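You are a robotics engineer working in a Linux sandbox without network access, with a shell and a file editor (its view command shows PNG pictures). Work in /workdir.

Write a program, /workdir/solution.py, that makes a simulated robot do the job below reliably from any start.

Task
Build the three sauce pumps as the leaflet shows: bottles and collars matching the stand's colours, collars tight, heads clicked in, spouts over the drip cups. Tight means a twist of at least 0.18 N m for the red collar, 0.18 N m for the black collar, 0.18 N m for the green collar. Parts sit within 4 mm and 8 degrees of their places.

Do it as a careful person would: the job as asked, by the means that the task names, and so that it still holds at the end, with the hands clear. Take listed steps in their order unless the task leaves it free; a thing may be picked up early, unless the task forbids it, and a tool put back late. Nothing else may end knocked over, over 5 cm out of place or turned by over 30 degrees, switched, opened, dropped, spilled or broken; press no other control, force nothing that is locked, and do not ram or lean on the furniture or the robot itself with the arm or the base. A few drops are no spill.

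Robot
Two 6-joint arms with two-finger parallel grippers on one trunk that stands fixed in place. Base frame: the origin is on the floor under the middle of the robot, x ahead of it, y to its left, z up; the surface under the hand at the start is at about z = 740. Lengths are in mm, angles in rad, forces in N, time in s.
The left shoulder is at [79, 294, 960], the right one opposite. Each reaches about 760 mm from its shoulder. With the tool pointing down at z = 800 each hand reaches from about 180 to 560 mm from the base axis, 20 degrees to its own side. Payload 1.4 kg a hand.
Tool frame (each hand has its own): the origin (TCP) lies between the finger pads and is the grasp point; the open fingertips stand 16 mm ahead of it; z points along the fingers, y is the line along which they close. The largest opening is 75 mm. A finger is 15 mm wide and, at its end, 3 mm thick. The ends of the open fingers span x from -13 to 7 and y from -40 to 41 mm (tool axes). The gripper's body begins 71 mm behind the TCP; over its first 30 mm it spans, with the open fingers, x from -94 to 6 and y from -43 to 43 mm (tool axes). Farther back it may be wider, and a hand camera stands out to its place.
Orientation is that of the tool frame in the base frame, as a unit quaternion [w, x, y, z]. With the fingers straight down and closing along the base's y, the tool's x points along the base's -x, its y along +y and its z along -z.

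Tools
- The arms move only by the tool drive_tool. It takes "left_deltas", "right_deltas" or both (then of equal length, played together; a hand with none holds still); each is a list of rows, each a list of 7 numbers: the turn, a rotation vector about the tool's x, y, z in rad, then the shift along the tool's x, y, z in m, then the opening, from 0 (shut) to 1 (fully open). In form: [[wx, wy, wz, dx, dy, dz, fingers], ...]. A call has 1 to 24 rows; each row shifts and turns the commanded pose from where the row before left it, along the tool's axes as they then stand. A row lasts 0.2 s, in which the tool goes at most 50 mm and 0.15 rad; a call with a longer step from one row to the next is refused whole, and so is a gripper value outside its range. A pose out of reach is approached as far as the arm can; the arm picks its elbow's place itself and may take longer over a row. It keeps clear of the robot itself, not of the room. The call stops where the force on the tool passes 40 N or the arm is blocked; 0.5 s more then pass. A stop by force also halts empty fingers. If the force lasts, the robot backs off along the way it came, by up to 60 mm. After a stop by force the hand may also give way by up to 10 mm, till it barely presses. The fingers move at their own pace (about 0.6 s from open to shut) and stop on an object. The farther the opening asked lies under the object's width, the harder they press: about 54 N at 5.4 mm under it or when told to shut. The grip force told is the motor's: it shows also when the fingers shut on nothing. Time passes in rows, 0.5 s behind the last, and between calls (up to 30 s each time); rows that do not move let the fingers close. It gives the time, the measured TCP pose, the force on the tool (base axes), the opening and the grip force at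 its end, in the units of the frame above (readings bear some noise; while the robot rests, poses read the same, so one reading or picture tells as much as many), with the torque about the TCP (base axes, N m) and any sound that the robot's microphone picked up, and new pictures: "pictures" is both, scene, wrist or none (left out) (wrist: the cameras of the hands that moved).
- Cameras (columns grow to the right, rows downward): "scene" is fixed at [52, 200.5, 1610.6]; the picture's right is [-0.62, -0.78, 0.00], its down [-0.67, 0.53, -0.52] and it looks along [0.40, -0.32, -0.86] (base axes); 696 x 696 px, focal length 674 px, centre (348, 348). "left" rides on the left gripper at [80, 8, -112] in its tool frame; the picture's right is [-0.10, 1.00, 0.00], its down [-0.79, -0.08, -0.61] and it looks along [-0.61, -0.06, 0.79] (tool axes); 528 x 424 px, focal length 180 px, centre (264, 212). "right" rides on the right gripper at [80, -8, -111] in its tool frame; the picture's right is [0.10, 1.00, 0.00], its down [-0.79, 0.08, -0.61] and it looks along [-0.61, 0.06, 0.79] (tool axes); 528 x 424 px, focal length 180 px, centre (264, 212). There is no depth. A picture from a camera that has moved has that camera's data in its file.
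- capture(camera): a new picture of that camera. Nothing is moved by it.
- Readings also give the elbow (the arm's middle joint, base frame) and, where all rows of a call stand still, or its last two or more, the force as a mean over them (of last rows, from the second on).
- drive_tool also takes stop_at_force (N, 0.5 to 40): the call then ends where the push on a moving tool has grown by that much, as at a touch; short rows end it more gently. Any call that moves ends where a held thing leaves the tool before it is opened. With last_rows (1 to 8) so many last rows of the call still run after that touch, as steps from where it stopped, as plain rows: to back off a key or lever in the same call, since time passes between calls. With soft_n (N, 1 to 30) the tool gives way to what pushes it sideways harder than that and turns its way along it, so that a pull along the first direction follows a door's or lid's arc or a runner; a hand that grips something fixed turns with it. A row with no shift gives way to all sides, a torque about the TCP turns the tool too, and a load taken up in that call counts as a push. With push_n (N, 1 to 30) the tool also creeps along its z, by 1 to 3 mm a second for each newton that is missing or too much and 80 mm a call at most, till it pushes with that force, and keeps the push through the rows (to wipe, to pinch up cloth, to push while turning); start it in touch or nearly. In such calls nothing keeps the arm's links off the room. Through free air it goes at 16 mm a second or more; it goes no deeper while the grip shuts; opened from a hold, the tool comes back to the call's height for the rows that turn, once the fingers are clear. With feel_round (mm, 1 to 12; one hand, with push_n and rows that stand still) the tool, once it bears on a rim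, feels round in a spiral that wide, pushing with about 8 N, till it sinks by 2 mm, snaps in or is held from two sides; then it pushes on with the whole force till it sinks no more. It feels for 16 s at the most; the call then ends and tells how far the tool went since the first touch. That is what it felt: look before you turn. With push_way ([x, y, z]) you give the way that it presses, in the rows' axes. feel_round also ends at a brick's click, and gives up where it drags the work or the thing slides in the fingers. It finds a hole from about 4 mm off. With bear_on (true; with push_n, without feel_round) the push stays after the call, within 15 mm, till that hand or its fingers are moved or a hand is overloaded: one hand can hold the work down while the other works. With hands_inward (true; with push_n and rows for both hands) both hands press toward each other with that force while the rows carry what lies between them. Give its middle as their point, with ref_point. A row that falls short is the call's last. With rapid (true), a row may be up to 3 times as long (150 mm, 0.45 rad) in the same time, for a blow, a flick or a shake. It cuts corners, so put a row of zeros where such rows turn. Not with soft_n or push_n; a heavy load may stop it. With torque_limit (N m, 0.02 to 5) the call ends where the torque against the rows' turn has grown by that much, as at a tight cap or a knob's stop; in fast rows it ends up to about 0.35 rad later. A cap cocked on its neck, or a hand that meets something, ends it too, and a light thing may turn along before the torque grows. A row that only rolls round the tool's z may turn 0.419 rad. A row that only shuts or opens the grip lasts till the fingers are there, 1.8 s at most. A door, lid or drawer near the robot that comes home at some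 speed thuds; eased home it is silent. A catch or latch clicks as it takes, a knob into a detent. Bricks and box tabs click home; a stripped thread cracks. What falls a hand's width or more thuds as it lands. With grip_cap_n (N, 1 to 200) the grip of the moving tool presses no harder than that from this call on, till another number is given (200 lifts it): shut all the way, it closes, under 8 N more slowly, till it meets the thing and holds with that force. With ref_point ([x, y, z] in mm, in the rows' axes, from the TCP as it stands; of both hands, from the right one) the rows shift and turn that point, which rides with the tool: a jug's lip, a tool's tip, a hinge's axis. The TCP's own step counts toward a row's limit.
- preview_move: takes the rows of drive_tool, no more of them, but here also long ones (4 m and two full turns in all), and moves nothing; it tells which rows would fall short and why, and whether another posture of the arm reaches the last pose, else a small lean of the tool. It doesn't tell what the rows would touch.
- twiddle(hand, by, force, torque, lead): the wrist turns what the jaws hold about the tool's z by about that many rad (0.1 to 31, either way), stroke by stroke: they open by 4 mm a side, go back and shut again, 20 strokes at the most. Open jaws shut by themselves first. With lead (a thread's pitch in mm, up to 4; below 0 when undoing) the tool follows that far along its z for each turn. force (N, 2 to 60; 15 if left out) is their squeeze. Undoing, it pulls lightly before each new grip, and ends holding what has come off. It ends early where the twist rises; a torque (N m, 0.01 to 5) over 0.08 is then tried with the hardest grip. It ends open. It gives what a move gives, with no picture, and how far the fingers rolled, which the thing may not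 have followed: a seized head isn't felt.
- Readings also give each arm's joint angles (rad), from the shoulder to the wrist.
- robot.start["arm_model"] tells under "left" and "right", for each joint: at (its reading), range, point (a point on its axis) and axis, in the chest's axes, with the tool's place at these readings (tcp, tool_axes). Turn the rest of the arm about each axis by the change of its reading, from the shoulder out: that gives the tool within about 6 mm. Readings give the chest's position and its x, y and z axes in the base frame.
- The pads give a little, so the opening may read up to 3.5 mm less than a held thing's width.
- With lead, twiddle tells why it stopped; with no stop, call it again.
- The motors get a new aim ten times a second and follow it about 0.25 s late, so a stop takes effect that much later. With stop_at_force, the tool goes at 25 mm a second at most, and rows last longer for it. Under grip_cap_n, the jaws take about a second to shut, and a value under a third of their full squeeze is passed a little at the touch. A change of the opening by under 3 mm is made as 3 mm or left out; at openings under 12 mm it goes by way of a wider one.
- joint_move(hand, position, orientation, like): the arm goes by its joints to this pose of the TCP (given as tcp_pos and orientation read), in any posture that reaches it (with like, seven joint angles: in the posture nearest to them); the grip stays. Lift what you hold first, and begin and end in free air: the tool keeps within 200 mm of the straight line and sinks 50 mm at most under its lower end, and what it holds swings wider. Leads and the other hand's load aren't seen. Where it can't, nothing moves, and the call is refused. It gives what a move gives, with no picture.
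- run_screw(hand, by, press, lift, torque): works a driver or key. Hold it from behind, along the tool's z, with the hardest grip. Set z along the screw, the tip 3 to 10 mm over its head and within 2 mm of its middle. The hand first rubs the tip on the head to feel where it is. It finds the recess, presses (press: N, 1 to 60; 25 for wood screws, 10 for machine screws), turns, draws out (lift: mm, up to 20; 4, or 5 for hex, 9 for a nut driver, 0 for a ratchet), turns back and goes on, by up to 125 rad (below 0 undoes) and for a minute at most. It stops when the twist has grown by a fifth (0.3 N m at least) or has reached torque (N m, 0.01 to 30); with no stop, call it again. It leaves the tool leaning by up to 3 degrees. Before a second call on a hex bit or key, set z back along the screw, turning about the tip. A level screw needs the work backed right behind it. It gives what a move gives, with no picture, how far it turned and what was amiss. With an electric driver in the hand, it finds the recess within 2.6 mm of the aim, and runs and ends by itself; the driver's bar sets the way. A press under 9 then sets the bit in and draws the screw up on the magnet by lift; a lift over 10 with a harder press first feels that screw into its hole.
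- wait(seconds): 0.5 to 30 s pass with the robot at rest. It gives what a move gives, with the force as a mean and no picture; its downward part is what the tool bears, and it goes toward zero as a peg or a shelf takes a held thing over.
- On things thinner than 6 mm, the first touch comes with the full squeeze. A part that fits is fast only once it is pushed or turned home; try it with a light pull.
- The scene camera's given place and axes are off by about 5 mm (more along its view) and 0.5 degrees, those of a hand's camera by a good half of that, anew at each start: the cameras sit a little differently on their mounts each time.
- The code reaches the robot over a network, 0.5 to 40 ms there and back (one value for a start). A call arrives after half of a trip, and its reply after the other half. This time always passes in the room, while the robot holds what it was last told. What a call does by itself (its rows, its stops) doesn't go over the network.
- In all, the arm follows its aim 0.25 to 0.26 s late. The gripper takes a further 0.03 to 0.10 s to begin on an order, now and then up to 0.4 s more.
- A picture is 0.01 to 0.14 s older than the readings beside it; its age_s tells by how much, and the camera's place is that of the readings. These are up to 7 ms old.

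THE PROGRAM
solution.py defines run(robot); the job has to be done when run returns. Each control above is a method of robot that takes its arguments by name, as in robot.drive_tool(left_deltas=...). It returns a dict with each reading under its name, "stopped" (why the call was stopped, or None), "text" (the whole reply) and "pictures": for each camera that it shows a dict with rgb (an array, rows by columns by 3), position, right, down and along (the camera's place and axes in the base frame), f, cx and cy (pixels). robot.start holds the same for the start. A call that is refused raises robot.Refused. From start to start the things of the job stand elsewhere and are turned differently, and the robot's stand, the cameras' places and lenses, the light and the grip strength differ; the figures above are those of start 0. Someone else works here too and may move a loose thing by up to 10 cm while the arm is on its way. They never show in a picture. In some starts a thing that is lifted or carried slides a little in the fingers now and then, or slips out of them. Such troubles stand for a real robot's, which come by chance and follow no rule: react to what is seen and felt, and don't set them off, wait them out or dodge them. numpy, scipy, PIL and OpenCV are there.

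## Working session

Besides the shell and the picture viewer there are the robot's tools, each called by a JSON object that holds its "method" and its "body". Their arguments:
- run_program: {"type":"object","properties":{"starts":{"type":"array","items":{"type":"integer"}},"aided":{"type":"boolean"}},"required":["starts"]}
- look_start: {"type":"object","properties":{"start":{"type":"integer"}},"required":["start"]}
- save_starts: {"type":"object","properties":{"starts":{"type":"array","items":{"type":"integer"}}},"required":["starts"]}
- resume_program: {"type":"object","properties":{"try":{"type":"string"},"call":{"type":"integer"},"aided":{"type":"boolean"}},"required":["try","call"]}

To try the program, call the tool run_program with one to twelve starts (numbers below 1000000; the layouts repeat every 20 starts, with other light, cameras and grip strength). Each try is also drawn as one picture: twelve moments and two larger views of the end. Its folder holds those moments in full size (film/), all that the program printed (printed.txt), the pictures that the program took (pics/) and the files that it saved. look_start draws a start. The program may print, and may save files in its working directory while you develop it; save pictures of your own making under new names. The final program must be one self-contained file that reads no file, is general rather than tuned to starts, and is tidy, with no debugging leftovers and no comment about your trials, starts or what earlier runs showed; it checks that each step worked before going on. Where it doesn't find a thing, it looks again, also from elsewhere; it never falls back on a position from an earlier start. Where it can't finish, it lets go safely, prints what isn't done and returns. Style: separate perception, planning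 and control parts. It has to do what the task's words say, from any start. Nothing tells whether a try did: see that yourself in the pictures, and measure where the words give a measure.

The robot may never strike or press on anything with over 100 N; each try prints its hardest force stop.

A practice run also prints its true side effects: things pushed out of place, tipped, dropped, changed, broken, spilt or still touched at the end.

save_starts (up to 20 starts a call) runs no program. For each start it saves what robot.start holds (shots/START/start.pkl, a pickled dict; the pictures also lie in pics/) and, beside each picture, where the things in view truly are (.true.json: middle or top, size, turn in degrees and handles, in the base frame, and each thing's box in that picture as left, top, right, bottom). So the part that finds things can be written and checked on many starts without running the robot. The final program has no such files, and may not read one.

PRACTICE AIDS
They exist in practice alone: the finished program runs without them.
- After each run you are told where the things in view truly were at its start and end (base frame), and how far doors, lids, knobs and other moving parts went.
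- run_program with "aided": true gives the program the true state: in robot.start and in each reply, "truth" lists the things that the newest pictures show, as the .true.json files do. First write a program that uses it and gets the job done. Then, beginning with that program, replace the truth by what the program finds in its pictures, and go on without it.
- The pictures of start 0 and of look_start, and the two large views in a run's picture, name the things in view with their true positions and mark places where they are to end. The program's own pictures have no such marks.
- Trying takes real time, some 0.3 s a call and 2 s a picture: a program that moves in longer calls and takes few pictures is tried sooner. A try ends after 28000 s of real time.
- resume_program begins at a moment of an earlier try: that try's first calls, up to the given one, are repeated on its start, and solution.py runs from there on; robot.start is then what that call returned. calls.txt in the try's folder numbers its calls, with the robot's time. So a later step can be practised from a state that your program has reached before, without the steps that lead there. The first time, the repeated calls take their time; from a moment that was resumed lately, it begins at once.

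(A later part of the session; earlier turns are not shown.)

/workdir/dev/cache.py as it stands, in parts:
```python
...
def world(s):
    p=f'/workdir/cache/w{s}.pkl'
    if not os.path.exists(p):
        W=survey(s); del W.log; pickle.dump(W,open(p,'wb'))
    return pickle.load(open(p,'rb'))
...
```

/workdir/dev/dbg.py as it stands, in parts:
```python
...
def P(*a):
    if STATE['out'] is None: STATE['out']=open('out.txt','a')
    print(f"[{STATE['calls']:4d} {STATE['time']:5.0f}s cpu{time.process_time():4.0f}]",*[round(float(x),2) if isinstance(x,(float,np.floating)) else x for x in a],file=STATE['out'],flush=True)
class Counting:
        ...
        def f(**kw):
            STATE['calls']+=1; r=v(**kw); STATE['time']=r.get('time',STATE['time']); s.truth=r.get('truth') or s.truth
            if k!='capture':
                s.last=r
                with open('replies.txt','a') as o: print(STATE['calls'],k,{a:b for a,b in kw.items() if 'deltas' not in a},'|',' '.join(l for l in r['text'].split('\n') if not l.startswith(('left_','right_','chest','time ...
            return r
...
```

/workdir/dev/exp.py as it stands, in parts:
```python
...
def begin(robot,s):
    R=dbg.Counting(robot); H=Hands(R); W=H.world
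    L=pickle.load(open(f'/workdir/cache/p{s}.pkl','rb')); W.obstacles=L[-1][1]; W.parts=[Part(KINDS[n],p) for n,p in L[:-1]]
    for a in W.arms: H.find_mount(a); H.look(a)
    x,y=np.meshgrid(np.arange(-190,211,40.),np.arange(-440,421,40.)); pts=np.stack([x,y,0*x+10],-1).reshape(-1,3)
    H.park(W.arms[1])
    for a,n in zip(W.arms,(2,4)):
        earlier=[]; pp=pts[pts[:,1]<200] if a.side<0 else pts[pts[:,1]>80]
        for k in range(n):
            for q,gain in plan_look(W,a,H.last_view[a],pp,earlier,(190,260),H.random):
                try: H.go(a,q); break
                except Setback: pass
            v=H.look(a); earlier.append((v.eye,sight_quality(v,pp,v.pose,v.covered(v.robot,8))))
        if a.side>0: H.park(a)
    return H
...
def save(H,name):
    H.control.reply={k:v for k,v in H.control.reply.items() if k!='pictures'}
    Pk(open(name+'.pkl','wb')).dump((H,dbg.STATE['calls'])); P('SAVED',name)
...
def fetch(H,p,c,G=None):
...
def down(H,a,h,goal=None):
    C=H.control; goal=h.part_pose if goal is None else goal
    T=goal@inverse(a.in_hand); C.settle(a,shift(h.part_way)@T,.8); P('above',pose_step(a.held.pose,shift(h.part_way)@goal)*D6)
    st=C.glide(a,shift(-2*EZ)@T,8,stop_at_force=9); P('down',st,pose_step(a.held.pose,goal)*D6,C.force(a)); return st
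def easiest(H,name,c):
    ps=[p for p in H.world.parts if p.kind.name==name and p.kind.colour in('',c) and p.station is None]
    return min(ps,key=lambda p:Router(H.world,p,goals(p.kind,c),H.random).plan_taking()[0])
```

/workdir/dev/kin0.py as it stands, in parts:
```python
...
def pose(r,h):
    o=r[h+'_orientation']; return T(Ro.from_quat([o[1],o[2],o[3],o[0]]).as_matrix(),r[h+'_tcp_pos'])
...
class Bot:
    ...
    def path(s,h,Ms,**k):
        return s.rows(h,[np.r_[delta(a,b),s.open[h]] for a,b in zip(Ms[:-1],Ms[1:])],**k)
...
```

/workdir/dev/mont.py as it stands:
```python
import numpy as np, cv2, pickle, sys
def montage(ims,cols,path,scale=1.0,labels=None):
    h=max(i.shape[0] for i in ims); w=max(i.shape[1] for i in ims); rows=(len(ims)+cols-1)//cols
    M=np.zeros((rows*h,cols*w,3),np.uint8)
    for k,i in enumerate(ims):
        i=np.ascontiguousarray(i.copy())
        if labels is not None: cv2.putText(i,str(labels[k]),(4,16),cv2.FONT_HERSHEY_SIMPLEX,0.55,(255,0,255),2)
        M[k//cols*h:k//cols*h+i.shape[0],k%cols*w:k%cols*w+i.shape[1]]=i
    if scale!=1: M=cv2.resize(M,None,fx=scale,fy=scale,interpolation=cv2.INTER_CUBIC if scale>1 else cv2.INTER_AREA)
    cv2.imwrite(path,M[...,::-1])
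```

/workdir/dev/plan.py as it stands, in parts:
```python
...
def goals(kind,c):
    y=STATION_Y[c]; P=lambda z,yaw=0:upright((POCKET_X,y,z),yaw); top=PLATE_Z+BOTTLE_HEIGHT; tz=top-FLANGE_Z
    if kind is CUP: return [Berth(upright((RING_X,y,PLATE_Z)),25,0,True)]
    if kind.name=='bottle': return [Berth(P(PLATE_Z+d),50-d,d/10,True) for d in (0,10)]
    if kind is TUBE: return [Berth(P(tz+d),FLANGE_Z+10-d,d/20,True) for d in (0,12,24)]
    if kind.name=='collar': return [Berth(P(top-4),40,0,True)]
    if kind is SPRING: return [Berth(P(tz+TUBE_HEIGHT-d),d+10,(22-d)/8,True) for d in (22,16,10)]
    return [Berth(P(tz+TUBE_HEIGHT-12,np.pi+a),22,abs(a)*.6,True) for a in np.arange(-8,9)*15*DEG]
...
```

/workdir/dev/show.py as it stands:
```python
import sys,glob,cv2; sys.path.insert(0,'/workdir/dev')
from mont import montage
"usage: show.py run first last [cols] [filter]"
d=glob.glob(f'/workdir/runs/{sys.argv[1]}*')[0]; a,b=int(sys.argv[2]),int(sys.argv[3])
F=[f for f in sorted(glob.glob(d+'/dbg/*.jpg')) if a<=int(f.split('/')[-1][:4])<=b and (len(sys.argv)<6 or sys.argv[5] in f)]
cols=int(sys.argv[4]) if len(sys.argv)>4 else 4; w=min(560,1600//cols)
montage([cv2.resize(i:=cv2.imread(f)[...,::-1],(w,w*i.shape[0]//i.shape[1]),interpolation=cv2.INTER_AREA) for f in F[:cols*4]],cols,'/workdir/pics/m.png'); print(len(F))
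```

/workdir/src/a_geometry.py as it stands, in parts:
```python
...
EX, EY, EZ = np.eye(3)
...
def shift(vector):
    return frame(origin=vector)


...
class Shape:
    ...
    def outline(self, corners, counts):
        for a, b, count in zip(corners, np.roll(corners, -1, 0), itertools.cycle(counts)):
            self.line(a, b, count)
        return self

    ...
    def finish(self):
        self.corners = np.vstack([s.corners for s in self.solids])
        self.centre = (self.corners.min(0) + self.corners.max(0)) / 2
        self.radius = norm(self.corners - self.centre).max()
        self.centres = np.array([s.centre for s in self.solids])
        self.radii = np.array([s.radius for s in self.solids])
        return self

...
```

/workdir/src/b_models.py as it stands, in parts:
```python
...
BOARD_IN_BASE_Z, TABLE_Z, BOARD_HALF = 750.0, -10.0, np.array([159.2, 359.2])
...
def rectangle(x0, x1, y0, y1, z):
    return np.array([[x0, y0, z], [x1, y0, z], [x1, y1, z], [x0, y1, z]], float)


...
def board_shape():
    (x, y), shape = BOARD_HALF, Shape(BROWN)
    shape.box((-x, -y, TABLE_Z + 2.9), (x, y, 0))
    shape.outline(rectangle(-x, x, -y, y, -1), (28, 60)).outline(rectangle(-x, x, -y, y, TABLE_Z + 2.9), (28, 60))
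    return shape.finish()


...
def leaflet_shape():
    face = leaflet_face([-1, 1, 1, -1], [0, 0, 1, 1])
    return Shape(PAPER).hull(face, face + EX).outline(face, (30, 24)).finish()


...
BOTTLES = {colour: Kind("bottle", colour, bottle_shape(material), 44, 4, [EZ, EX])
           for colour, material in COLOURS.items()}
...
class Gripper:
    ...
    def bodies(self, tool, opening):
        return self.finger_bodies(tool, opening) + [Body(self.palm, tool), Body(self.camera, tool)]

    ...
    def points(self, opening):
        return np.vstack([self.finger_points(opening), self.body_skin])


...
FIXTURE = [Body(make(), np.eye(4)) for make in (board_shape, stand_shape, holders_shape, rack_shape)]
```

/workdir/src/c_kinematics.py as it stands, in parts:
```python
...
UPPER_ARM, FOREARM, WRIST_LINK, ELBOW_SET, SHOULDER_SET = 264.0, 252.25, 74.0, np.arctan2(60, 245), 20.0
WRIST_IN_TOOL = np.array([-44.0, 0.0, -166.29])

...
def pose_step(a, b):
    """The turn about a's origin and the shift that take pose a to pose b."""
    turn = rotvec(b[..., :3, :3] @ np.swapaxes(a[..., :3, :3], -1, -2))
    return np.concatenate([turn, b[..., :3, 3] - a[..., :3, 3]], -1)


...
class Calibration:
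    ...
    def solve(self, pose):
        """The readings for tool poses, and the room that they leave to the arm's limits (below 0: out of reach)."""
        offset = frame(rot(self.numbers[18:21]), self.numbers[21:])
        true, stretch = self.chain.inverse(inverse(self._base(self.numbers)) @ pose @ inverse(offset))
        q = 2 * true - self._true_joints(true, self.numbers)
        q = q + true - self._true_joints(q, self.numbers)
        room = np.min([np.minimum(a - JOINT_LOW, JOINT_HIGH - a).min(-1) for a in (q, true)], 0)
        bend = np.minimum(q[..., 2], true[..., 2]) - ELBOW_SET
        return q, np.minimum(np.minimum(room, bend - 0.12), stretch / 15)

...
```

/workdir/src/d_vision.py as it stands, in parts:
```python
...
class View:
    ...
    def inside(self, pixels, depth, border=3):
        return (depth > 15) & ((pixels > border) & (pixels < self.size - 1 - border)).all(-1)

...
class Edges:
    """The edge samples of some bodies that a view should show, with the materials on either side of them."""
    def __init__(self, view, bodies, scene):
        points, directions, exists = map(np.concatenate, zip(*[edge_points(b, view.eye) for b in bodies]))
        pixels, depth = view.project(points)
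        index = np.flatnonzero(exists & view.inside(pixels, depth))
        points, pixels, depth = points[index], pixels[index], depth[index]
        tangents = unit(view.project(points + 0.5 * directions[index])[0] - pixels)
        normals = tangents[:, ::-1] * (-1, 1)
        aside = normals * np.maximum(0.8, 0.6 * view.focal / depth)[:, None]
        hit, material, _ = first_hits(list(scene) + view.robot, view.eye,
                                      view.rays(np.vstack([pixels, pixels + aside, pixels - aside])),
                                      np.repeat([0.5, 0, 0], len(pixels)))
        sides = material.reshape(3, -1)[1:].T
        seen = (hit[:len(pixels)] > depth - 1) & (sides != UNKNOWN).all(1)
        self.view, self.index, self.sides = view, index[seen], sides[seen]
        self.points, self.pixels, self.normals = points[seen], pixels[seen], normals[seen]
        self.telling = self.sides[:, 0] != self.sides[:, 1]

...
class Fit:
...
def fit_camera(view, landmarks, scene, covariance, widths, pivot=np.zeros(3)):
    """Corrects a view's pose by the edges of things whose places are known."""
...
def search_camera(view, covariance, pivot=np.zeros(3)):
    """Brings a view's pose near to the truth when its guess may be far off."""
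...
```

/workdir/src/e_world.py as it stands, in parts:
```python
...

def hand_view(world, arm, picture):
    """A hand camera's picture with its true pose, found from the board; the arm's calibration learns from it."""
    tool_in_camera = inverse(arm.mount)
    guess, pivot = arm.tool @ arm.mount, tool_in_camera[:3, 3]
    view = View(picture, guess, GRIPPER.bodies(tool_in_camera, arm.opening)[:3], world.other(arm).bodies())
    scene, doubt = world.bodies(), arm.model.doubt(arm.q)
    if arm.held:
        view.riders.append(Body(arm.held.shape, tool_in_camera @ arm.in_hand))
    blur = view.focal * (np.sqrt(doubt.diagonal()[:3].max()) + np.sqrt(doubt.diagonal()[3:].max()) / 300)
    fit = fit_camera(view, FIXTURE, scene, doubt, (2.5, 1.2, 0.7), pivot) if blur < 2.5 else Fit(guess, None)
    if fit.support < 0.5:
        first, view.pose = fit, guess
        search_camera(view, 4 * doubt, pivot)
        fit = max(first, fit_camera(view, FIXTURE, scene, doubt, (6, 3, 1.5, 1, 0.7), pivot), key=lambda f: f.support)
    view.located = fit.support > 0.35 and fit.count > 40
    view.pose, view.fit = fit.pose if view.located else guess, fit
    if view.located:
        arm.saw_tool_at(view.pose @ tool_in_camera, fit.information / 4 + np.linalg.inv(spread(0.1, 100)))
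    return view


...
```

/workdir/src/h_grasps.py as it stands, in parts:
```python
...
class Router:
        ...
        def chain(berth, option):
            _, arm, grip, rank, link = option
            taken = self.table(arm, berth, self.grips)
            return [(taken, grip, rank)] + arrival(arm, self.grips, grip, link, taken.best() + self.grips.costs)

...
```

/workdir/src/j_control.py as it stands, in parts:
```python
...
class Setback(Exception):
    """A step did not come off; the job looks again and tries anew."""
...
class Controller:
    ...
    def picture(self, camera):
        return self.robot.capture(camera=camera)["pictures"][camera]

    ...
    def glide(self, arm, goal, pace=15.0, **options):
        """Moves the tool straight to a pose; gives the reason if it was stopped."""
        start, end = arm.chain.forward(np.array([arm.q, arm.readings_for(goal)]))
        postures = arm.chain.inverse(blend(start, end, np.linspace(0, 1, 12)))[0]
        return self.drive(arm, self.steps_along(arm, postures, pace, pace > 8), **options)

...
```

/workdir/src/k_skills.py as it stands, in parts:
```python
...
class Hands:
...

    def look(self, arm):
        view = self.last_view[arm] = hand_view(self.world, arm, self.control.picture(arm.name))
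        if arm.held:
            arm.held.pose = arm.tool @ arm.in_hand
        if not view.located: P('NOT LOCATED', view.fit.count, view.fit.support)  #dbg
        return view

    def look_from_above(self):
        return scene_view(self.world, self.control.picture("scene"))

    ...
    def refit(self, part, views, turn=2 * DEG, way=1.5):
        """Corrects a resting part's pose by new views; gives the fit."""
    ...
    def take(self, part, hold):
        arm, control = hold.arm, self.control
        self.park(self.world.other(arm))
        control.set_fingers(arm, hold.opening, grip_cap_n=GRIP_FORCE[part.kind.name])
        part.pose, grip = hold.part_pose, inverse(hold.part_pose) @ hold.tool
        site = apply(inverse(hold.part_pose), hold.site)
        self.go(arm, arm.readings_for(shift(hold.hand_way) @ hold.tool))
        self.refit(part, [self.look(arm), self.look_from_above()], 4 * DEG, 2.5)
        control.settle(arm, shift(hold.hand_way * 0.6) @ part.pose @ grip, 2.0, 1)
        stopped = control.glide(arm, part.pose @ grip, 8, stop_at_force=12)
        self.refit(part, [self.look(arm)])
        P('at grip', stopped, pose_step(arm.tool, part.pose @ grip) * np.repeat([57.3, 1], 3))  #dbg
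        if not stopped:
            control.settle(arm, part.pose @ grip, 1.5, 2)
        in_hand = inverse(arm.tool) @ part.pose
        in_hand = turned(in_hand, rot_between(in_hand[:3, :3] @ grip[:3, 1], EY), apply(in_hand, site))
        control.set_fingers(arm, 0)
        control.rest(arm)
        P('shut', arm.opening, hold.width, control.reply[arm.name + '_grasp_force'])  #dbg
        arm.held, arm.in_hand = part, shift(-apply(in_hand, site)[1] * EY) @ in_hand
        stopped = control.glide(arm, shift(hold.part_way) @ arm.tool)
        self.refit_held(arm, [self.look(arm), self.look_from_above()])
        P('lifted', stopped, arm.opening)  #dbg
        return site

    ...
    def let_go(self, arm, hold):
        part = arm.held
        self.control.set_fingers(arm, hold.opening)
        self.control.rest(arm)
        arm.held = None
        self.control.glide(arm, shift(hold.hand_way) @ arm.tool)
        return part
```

View /workdir/pics/n.png

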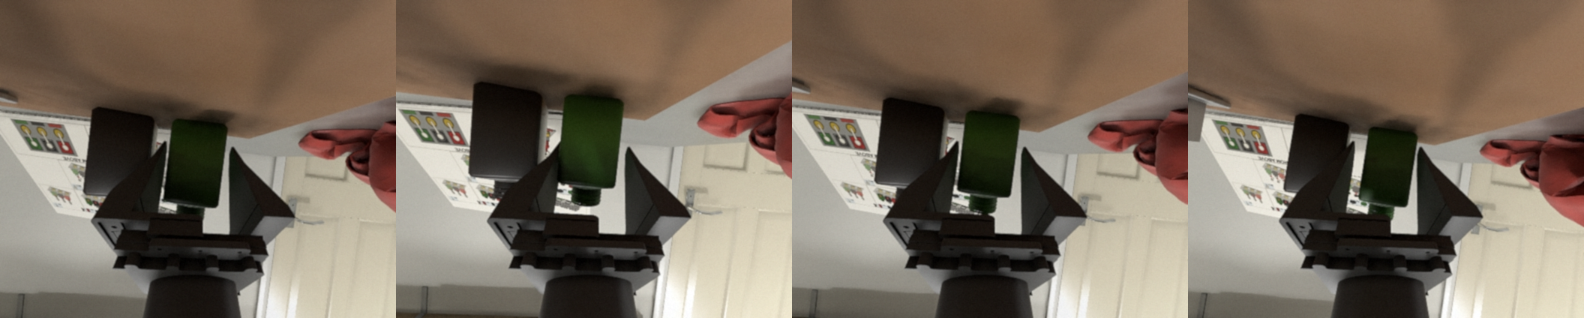

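```bash
cd /workdir
python - <<'E'
s=open('src/c_kinematics.py').read()
s=s.replace("return q, np.minimum(np.minimum(room, bend - 0.12), stretch / 15)","return q, np.minimum(np.minimum(room, 0.7 * (bend - LEAST_BEND)), stretch / 15)")
s=s.replace("WRIST_IN_TOOL = ","LEAST_BEND = 0.28\nWRIST_IN_TOOL = ",1)
open('src/c_kinematics.py','w').write(s)
s=open('src/b_models.py').read()
s=s.replace("shape.outline(rectangle(-x, x, -y, y, -1), (28, 60)).outline(rectangle(-x, x, -y, y, TABLE_Z + 2.9), (28, 60))","shape.outline(rectangle(-x, x, -y, y, -1), (54, 120)).outline(rectangle(-x, x, -y, y, TABLE_Z + 2.9), (54, 120))")
s=s.replace(".outline(face, (30, 24)).finish()",".outline(face, (60, 44)).finish()")
open('src/b_models.py','w').write(s)
s=open('src/d_vision.py').read()
s=s.replace('''        index = np.flatnonzero(exists & view.inside(pixels, depth))
''','''        index = np.flatnonzero(exists & view.inside(pixels, depth))
        cells = np.floor(np.c_[pixels[index] / 2.5, points[index] / 12]) @ (1, 1e3, 1e6, 1e8, 1e10)
        index = index[np.unique(cells, return_index=True)[1]]
''')
open('src/d_vision.py','w').write(s)
s=open('src/e_world.py').read()
s=s.replace('''def hand_view(world, arm, picture):
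    """A hand camera's picture with its true pose, found from the board; the arm's calibration learns from it."""''','''def hand_view(world, arm, picture, unsure=()):
    """A hand camera's picture with its true pose, found from what rests in it; the arm's calibration learns from it."""''')
s=s.replace('''    fit = fit_camera(view, FIXTURE, scene, doubt, (2.5, 1.2, 0.7), pivot) if blur < 2.5 else Fit(guess, None)
    if fit.support < 0.5:
        first, view.pose = fit, guess
        search_camera(view, 4 * doubt, pivot)
        fit = max(first, fit_camera(view, FIXTURE, scene, doubt, (6, 3, 1.5, 1, 0.7), pivot), key=lambda f: f.support)
    view.located = fit.support > 0.35 and fit.count > 40
''','''    marks = FIXTURE if len(Edges(view, FIXTURE, scene)) > 350 else world.bodies(unsure)
    fit = fit_camera(view, marks, scene, doubt, (2.5, 1.2, 0.7), pivot) if blur < 3.5 else Fit(guess, None)
    if fit.support < 0.45:
        first, view.pose = fit, guess
        search_camera(view, 4 * doubt, pivot)
        fit = max(first, fit_camera(view, marks, scene, doubt, (6, 3, 1.5, 1, 0.7), pivot), key=lambda f: f.support)
    view.located = fit.support > 0.33 and fit.count > 25
''')
open('src/e_world.py','w').write(s)
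s=open('src/j_control.py').read()
s=s.replace('''        start, end = arm.chain.forward''','''        if arm.model.solve(goal)[1] < -0.03:
            raise Setback("out of reach")
        start, end = arm.chain.forward''')
open('src/j_control.py','w').write(s)
s=open('src/k_skills.py').read()
s=s.replace("def look(self, arm):","def look(self, arm, *unsure):").replace("self.control.picture(arm.name))\n        if arm.held","self.control.picture(arm.name), unsure)\n        if arm.held")
s=s.replace("self.refit(part, [self.look(arm), self","self.refit(part, [self.look(arm, part), self").replace("self.refit(part, [self.look(arm)])","self.refit(part, [self.look(arm, part)])")
s=s.replace("stopped = control.glide(arm, part.pose @ grip, 8, stop_at_force=12)","stopped = control.glide(arm, part.pose @ grip, 9)")
s=s.replace("        if not view.located: P('NOT LOCATED', view.fit.count, view.fit.support)  #dbg","        P('  look' if view.located else 'NOT LOCATED', view.fit.count, view.fit.support, pose_step(before, arm.tool) * np.repeat([57.3, 1], 3))  #dbg")
s=s.replace("        view = self.last_view[arm] = hand","        before = arm.tool  #dbg\n        view = self.last_view[arm] = hand")
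open('src/k_skills.py','w').write(s)
s=open('dev/exp.py').read()
s=s.replace("W.obstacles=L[-1][1];","W.obstacles=L[-1][1]; W.obstacles[0].shape=leaflet_shape();")
s=s.replace("st=C.glide(a,shift(-2*EZ)@T,8,stop_at_force=9)","st=C.glide(a,shift(-2*EZ)@T,8,stop_at_force=15)")
open('dev/exp.py','w').write(s)
E
cat > solution.py <<'E'
import sys; sys.path[:0]=['/workdir/src','/workdir/dev']
from exp import *
def run(robot):
    H=begin(robot,0)
    for name,cs in (('drip cup',['red']),('bottle',['red','black','green']),('tube',['red','green'])):
        for c in cs:
            p=easiest(H,name,c); a,h,V=fetch(H,p,c)
            goal=h.part_pose
            if name=='tube':
                b=[b for b in H.world.parts if b.kind is BOTTLES[c]][0]; H.refit(b,V); goal=shift((b.pose[:3,3]-goal[:3,3])*(1,1,0))@goal
            down(H,a,h,goal); H.let_go(a,h); p.station=c; p.pose=shift((goals(p.kind,c)[0].pose[2,3]-p.pose[2,3])*EZ)@p.pose
            H.refit(p,[H.look(a,p),H.look_from_above()])
        save(H,name)
E
```

```text
(no output)
```

{"method": "run_program", "body": {"starts": [0], "aided": true}}

```text
start 0: the program crashed; ended at 81 s after 69 calls; force stops 0; side effects: none; picture: runs/012_start0/film.png
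truly, at the start (base frame, mm): red bottle middle [504.0, 114.0, 802.0], turned 72.0 degrees; pump tube middle [582.0, -368.0, 765.0], turned 13.0 degrees; spring middle [673.0, -444.0, 758.0], turned 175.0 degrees; drip cup middle [320.0, -197.0, 756.0], turned 167.0 degrees; black bottle middle [608.0, 36.0, 802.0], turned 72.0 degrees; pump tube middle [410.0, -356.0, 762.0], turned -51.0 degrees; spring middle [672.0, -324.0, 747.0], turned -90.0 degrees; drip cup middle [469.0, 10.0, 760.0], turned 178.0 degrees; green bottle middle [610.0, 115.0, 802.0], turned -90.0 degrees; pump tube middle [615.0, -500.0, 816.0], turned -90.0 degrees; spring middle [471.0, -542.0, 768.0], turned -133.0 degrees; drip cup middle [365.0, 26.0, 760.0], turned -90.0 degrees; red collar middle [359.0, 131.0, 758.0], turned -92.0 degrees; pump head middle [377.0, -428.0, 760.0], turned -178.0 degrees; black collar middle [301.0, -17.0, 748.0], turned 26.0 degrees; pump head middle [383.0, -271.0, 760.0], turned 85.0 degrees
truly, at the end (base frame, mm): red bottle middle [556.0, 161.0, 802.0], turned 79.0 degrees; pump tube middle [583.0, -368.0, 765.0], turned 13.0 degrees; spring middle [673.0, -444.0, 758.0], turned 175.0 degrees; drip cup middle [319.0, -197.0, 756.0], turned 167.0 degrees; black bottle middle [608.0, 36.0, 802.0], turned 72.0 degrees; spring middle [672.0, -324.0, 747.0], turned -90.0 degrees; drip cup middle [479.0, -110.0, 768.0], turned 8.0 degrees; green bottle middle [611.0, 116.0, 802.0], turned -91.0 degrees; pump tube middle [615.0, -500.0, 816.0], turned -90.0 degrees; spring middle [471.0, -542.0, 768.0], turned -133.0 degrees; drip cup middle [365.0, 26.0, 760.0], turned -90.0 degrees; red collar middle [359.0, 131.0, 758.0], turned -92.0 degrees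; black collar middle [301.0, -17.0, 748.0], turned 26.0 degrees; pump head middle [383.0, -271.0, 760.0], turned 85.0 degrees; green collar middle [430.0, 136.0, 758.0], turned -90.0 degrees; pump head middle [421.0, -500.0, 773.0], turned -90.0 degrees
Traceback (most recent call last):
  File "solution.py", line 7, in run
    p=easiest(H,name,c); a,h,V=fetch(H,p,c)
                               ~~~~~^^^^^^^
  File "/workdir/dev/exp.py", line 44, in fetch
    cost,holds=Router(H.world,p,G,H.random).plan_leaving(a,site); P('LEAVE',cost,*map(desc,holds)); h=holds[0]
                                                                                                      ~~~~~^^^
IndexError: list index out of range
```

```bash
cd /workdir/runs/012_start0 && tail -n +28 out.txt | cut -c1-200
```

```text
[  58    71s cpu   4]   look 282 0.46 [-0.5  0.  -0.2 -0.7 -0.9  0.2]
[  59    71s cpu   5]   refit red bottle [-2.6  1.4 -5.   4.1  2.2  2.5] 102 0.18
[  62    73s cpu   5]   look 191 0.34 [ 0.1 -0.6 -0.3  2.5 -0.1  4.4]
[  62    73s cpu   5]   refit red bottle [ 0.5  2.7 -0.2  1.3 -0.3 -1.6] 46 0.1
[  62    73s cpu   5] at grip None [ -3.3   5.   -0.4 -17.2 -11.4 -22.3]
[  66    79s cpu   5] shut 0.0 54.8 41.6
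[  68    80s cpu   5]   look 211 0.38 [-0.4  0.1  0.4 -2.4 -1.6 -2.2]
[  69    80s cpu   5]   in hand red bottle [ 0.   0.1  0.   0.  -0.  -0.1] 77 0.0
[  69    80s cpu   5] lifted None 0.0
[  69    80s cpu  12] LEAVE 1000.0
```

```bash
cd /workdir/runs/012_start0 && sed -n 20,28p out.txt | cut -c1-200; tail -14 calls.txt; tail -12 replies.txt | cut -c1-250; python - <<'E'
import sys,glob,cv2; sys.path.insert(0,'/workdir/dev')
from mont import montage
F=sorted(glob.glob('pics/*right.png'))[-3:]+sorted(glob.glob('pics/*scene.png'))[-2:]
montage([cv2.resize(cv2.imread(f)[...,::-1],(528,424 if 'right' in f else 528)) for f in F],3,'/workdir/pics/n.png')
E
```

```text
[  46    60s cpu   4]   look 326 0.55 [ 0.2  0.4 -0.   5.7  1.1 -0.7]
[  47    60s cpu   4]   in hand drip cup [ 0.1 -0.2  0.  -1.7  0.5  2.1] 43 0.57
[  49    61s cpu   4] above [-0.  -0.1 -0.1  0.2 -0.7  0.3]
[  50    63s cpu   4] down None [-0.2  0.1 -0.   0.9  0.8  0.6] [-0.2  0.   1.8]
[  54    66s cpu   4]   look 437 0.55 [ 0.1 -0.1 -0.1  0.5  0.3  0.6]
[  55    66s cpu   4]   refit drip cup [-0.3  0.5 -0.   0.3  0.8 -2.1] 48 0.85
[  55    66s cpu   4] SAVED drip cup
[  55    66s cpu   4] PLAN red bottle red 1.59 r(13,301,70 w55 tilt40) r(53,80,77 w55 tilt40)
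[  58    71s cpu   4]   look 282 0.46 [-0.5  0.  -0.2 -0.7 -0.9  0.2]
56 67.4 s drive_tool
57 71.0 s drive_tool
58 71.0 s capture
59 71.0 s capture
60 72.1 s drive_tool
61 73.4 s drive_tool
62 73.4 s capture
63 74.7 s drive_tool
64 75.9 s drive_tool
65 78.2 s drive_tool
66 79.1 s drive_tool
67 80.4 s drive_tool
68 80.4 s capture
69 80.6 s capture
51 drive_tool {} | right joints allow a turn about the tool's z of: [3.84, -0.175]
52 drive_tool {} | right joints allow a turn about the tool's z of: [3.84, -0.175]
53 drive_tool {} | right joints allow a turn about the tool's z of: [3.84, -0.349]
56 drive_tool {'grip_cap_n': 45} | right joints allow a turn about the tool's z of: [3.84, -0.349]
57 drive_tool {} | right joints allow a turn about the tool's z of: [2.618, -1.571]
60 drive_tool {} | right joints allow a turn about the tool's z of: [2.443, -1.571]
61 drive_tool {} | right joints allow a turn about the tool's z of: [2.443, -1.571]
63 drive_tool {} | right joints allow a turn about the tool's z of: [2.443, -1.571]
64 drive_tool {} | right joints allow a turn about the tool's z of: [2.443, -1.571]
65 drive_tool {} | right joints allow a turn about the tool's z of: [2.443, -1.571]
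66 drive_tool {} | right joints allow a turn about the tool's z of: [2.443, -1.571]
67 drive_tool {} | right joints allow a turn about the tool's z of: [2.443, -1.571]
```

View /workdir/pics/n.png

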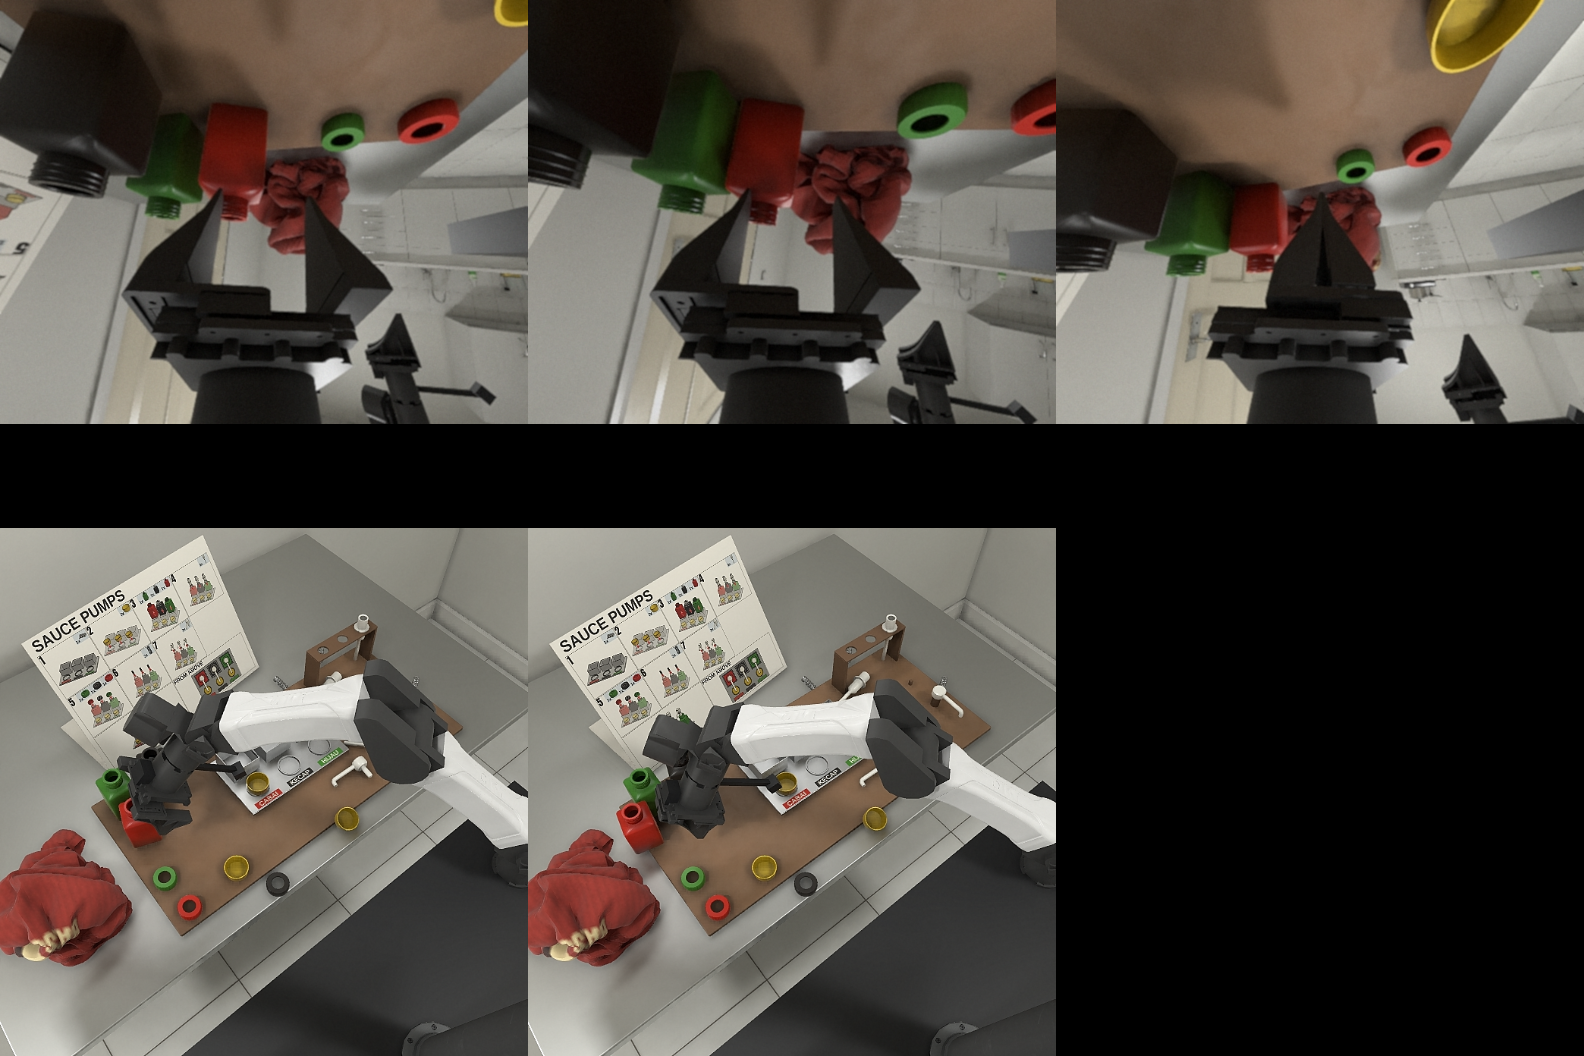

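```bash
cd /workdir && ls && wc -l src/*.py dev/*.py
```

```text
cache
dev
pics
runs
shots
solution.py
src
start0
   277 src/a_geometry.py
   274 src/b_models.py
   187 src/c_kinematics.py
   288 src/d_vision.py
    71 src/e_world.py
   278 src/f_detect.py
   129 src/g_paths.py
   337 src/h_grasps.py
    97 src/j_control.py
   109 src/k_skills.py
    15 dev/cache.py
    27 dev/dbg.py
    22 dev/det.py
    31 dev/dv.py
    54 dev/exp.py
    48 dev/fingers.py
   141 dev/fit0.py
   206 dev/fit1.py
    67 dev/kin0.py
    10 dev/mont.py
    33 dev/plan.py
    24 dev/replay.py
     7 dev/show.py
    11 dev/t.py
  2743 total
```

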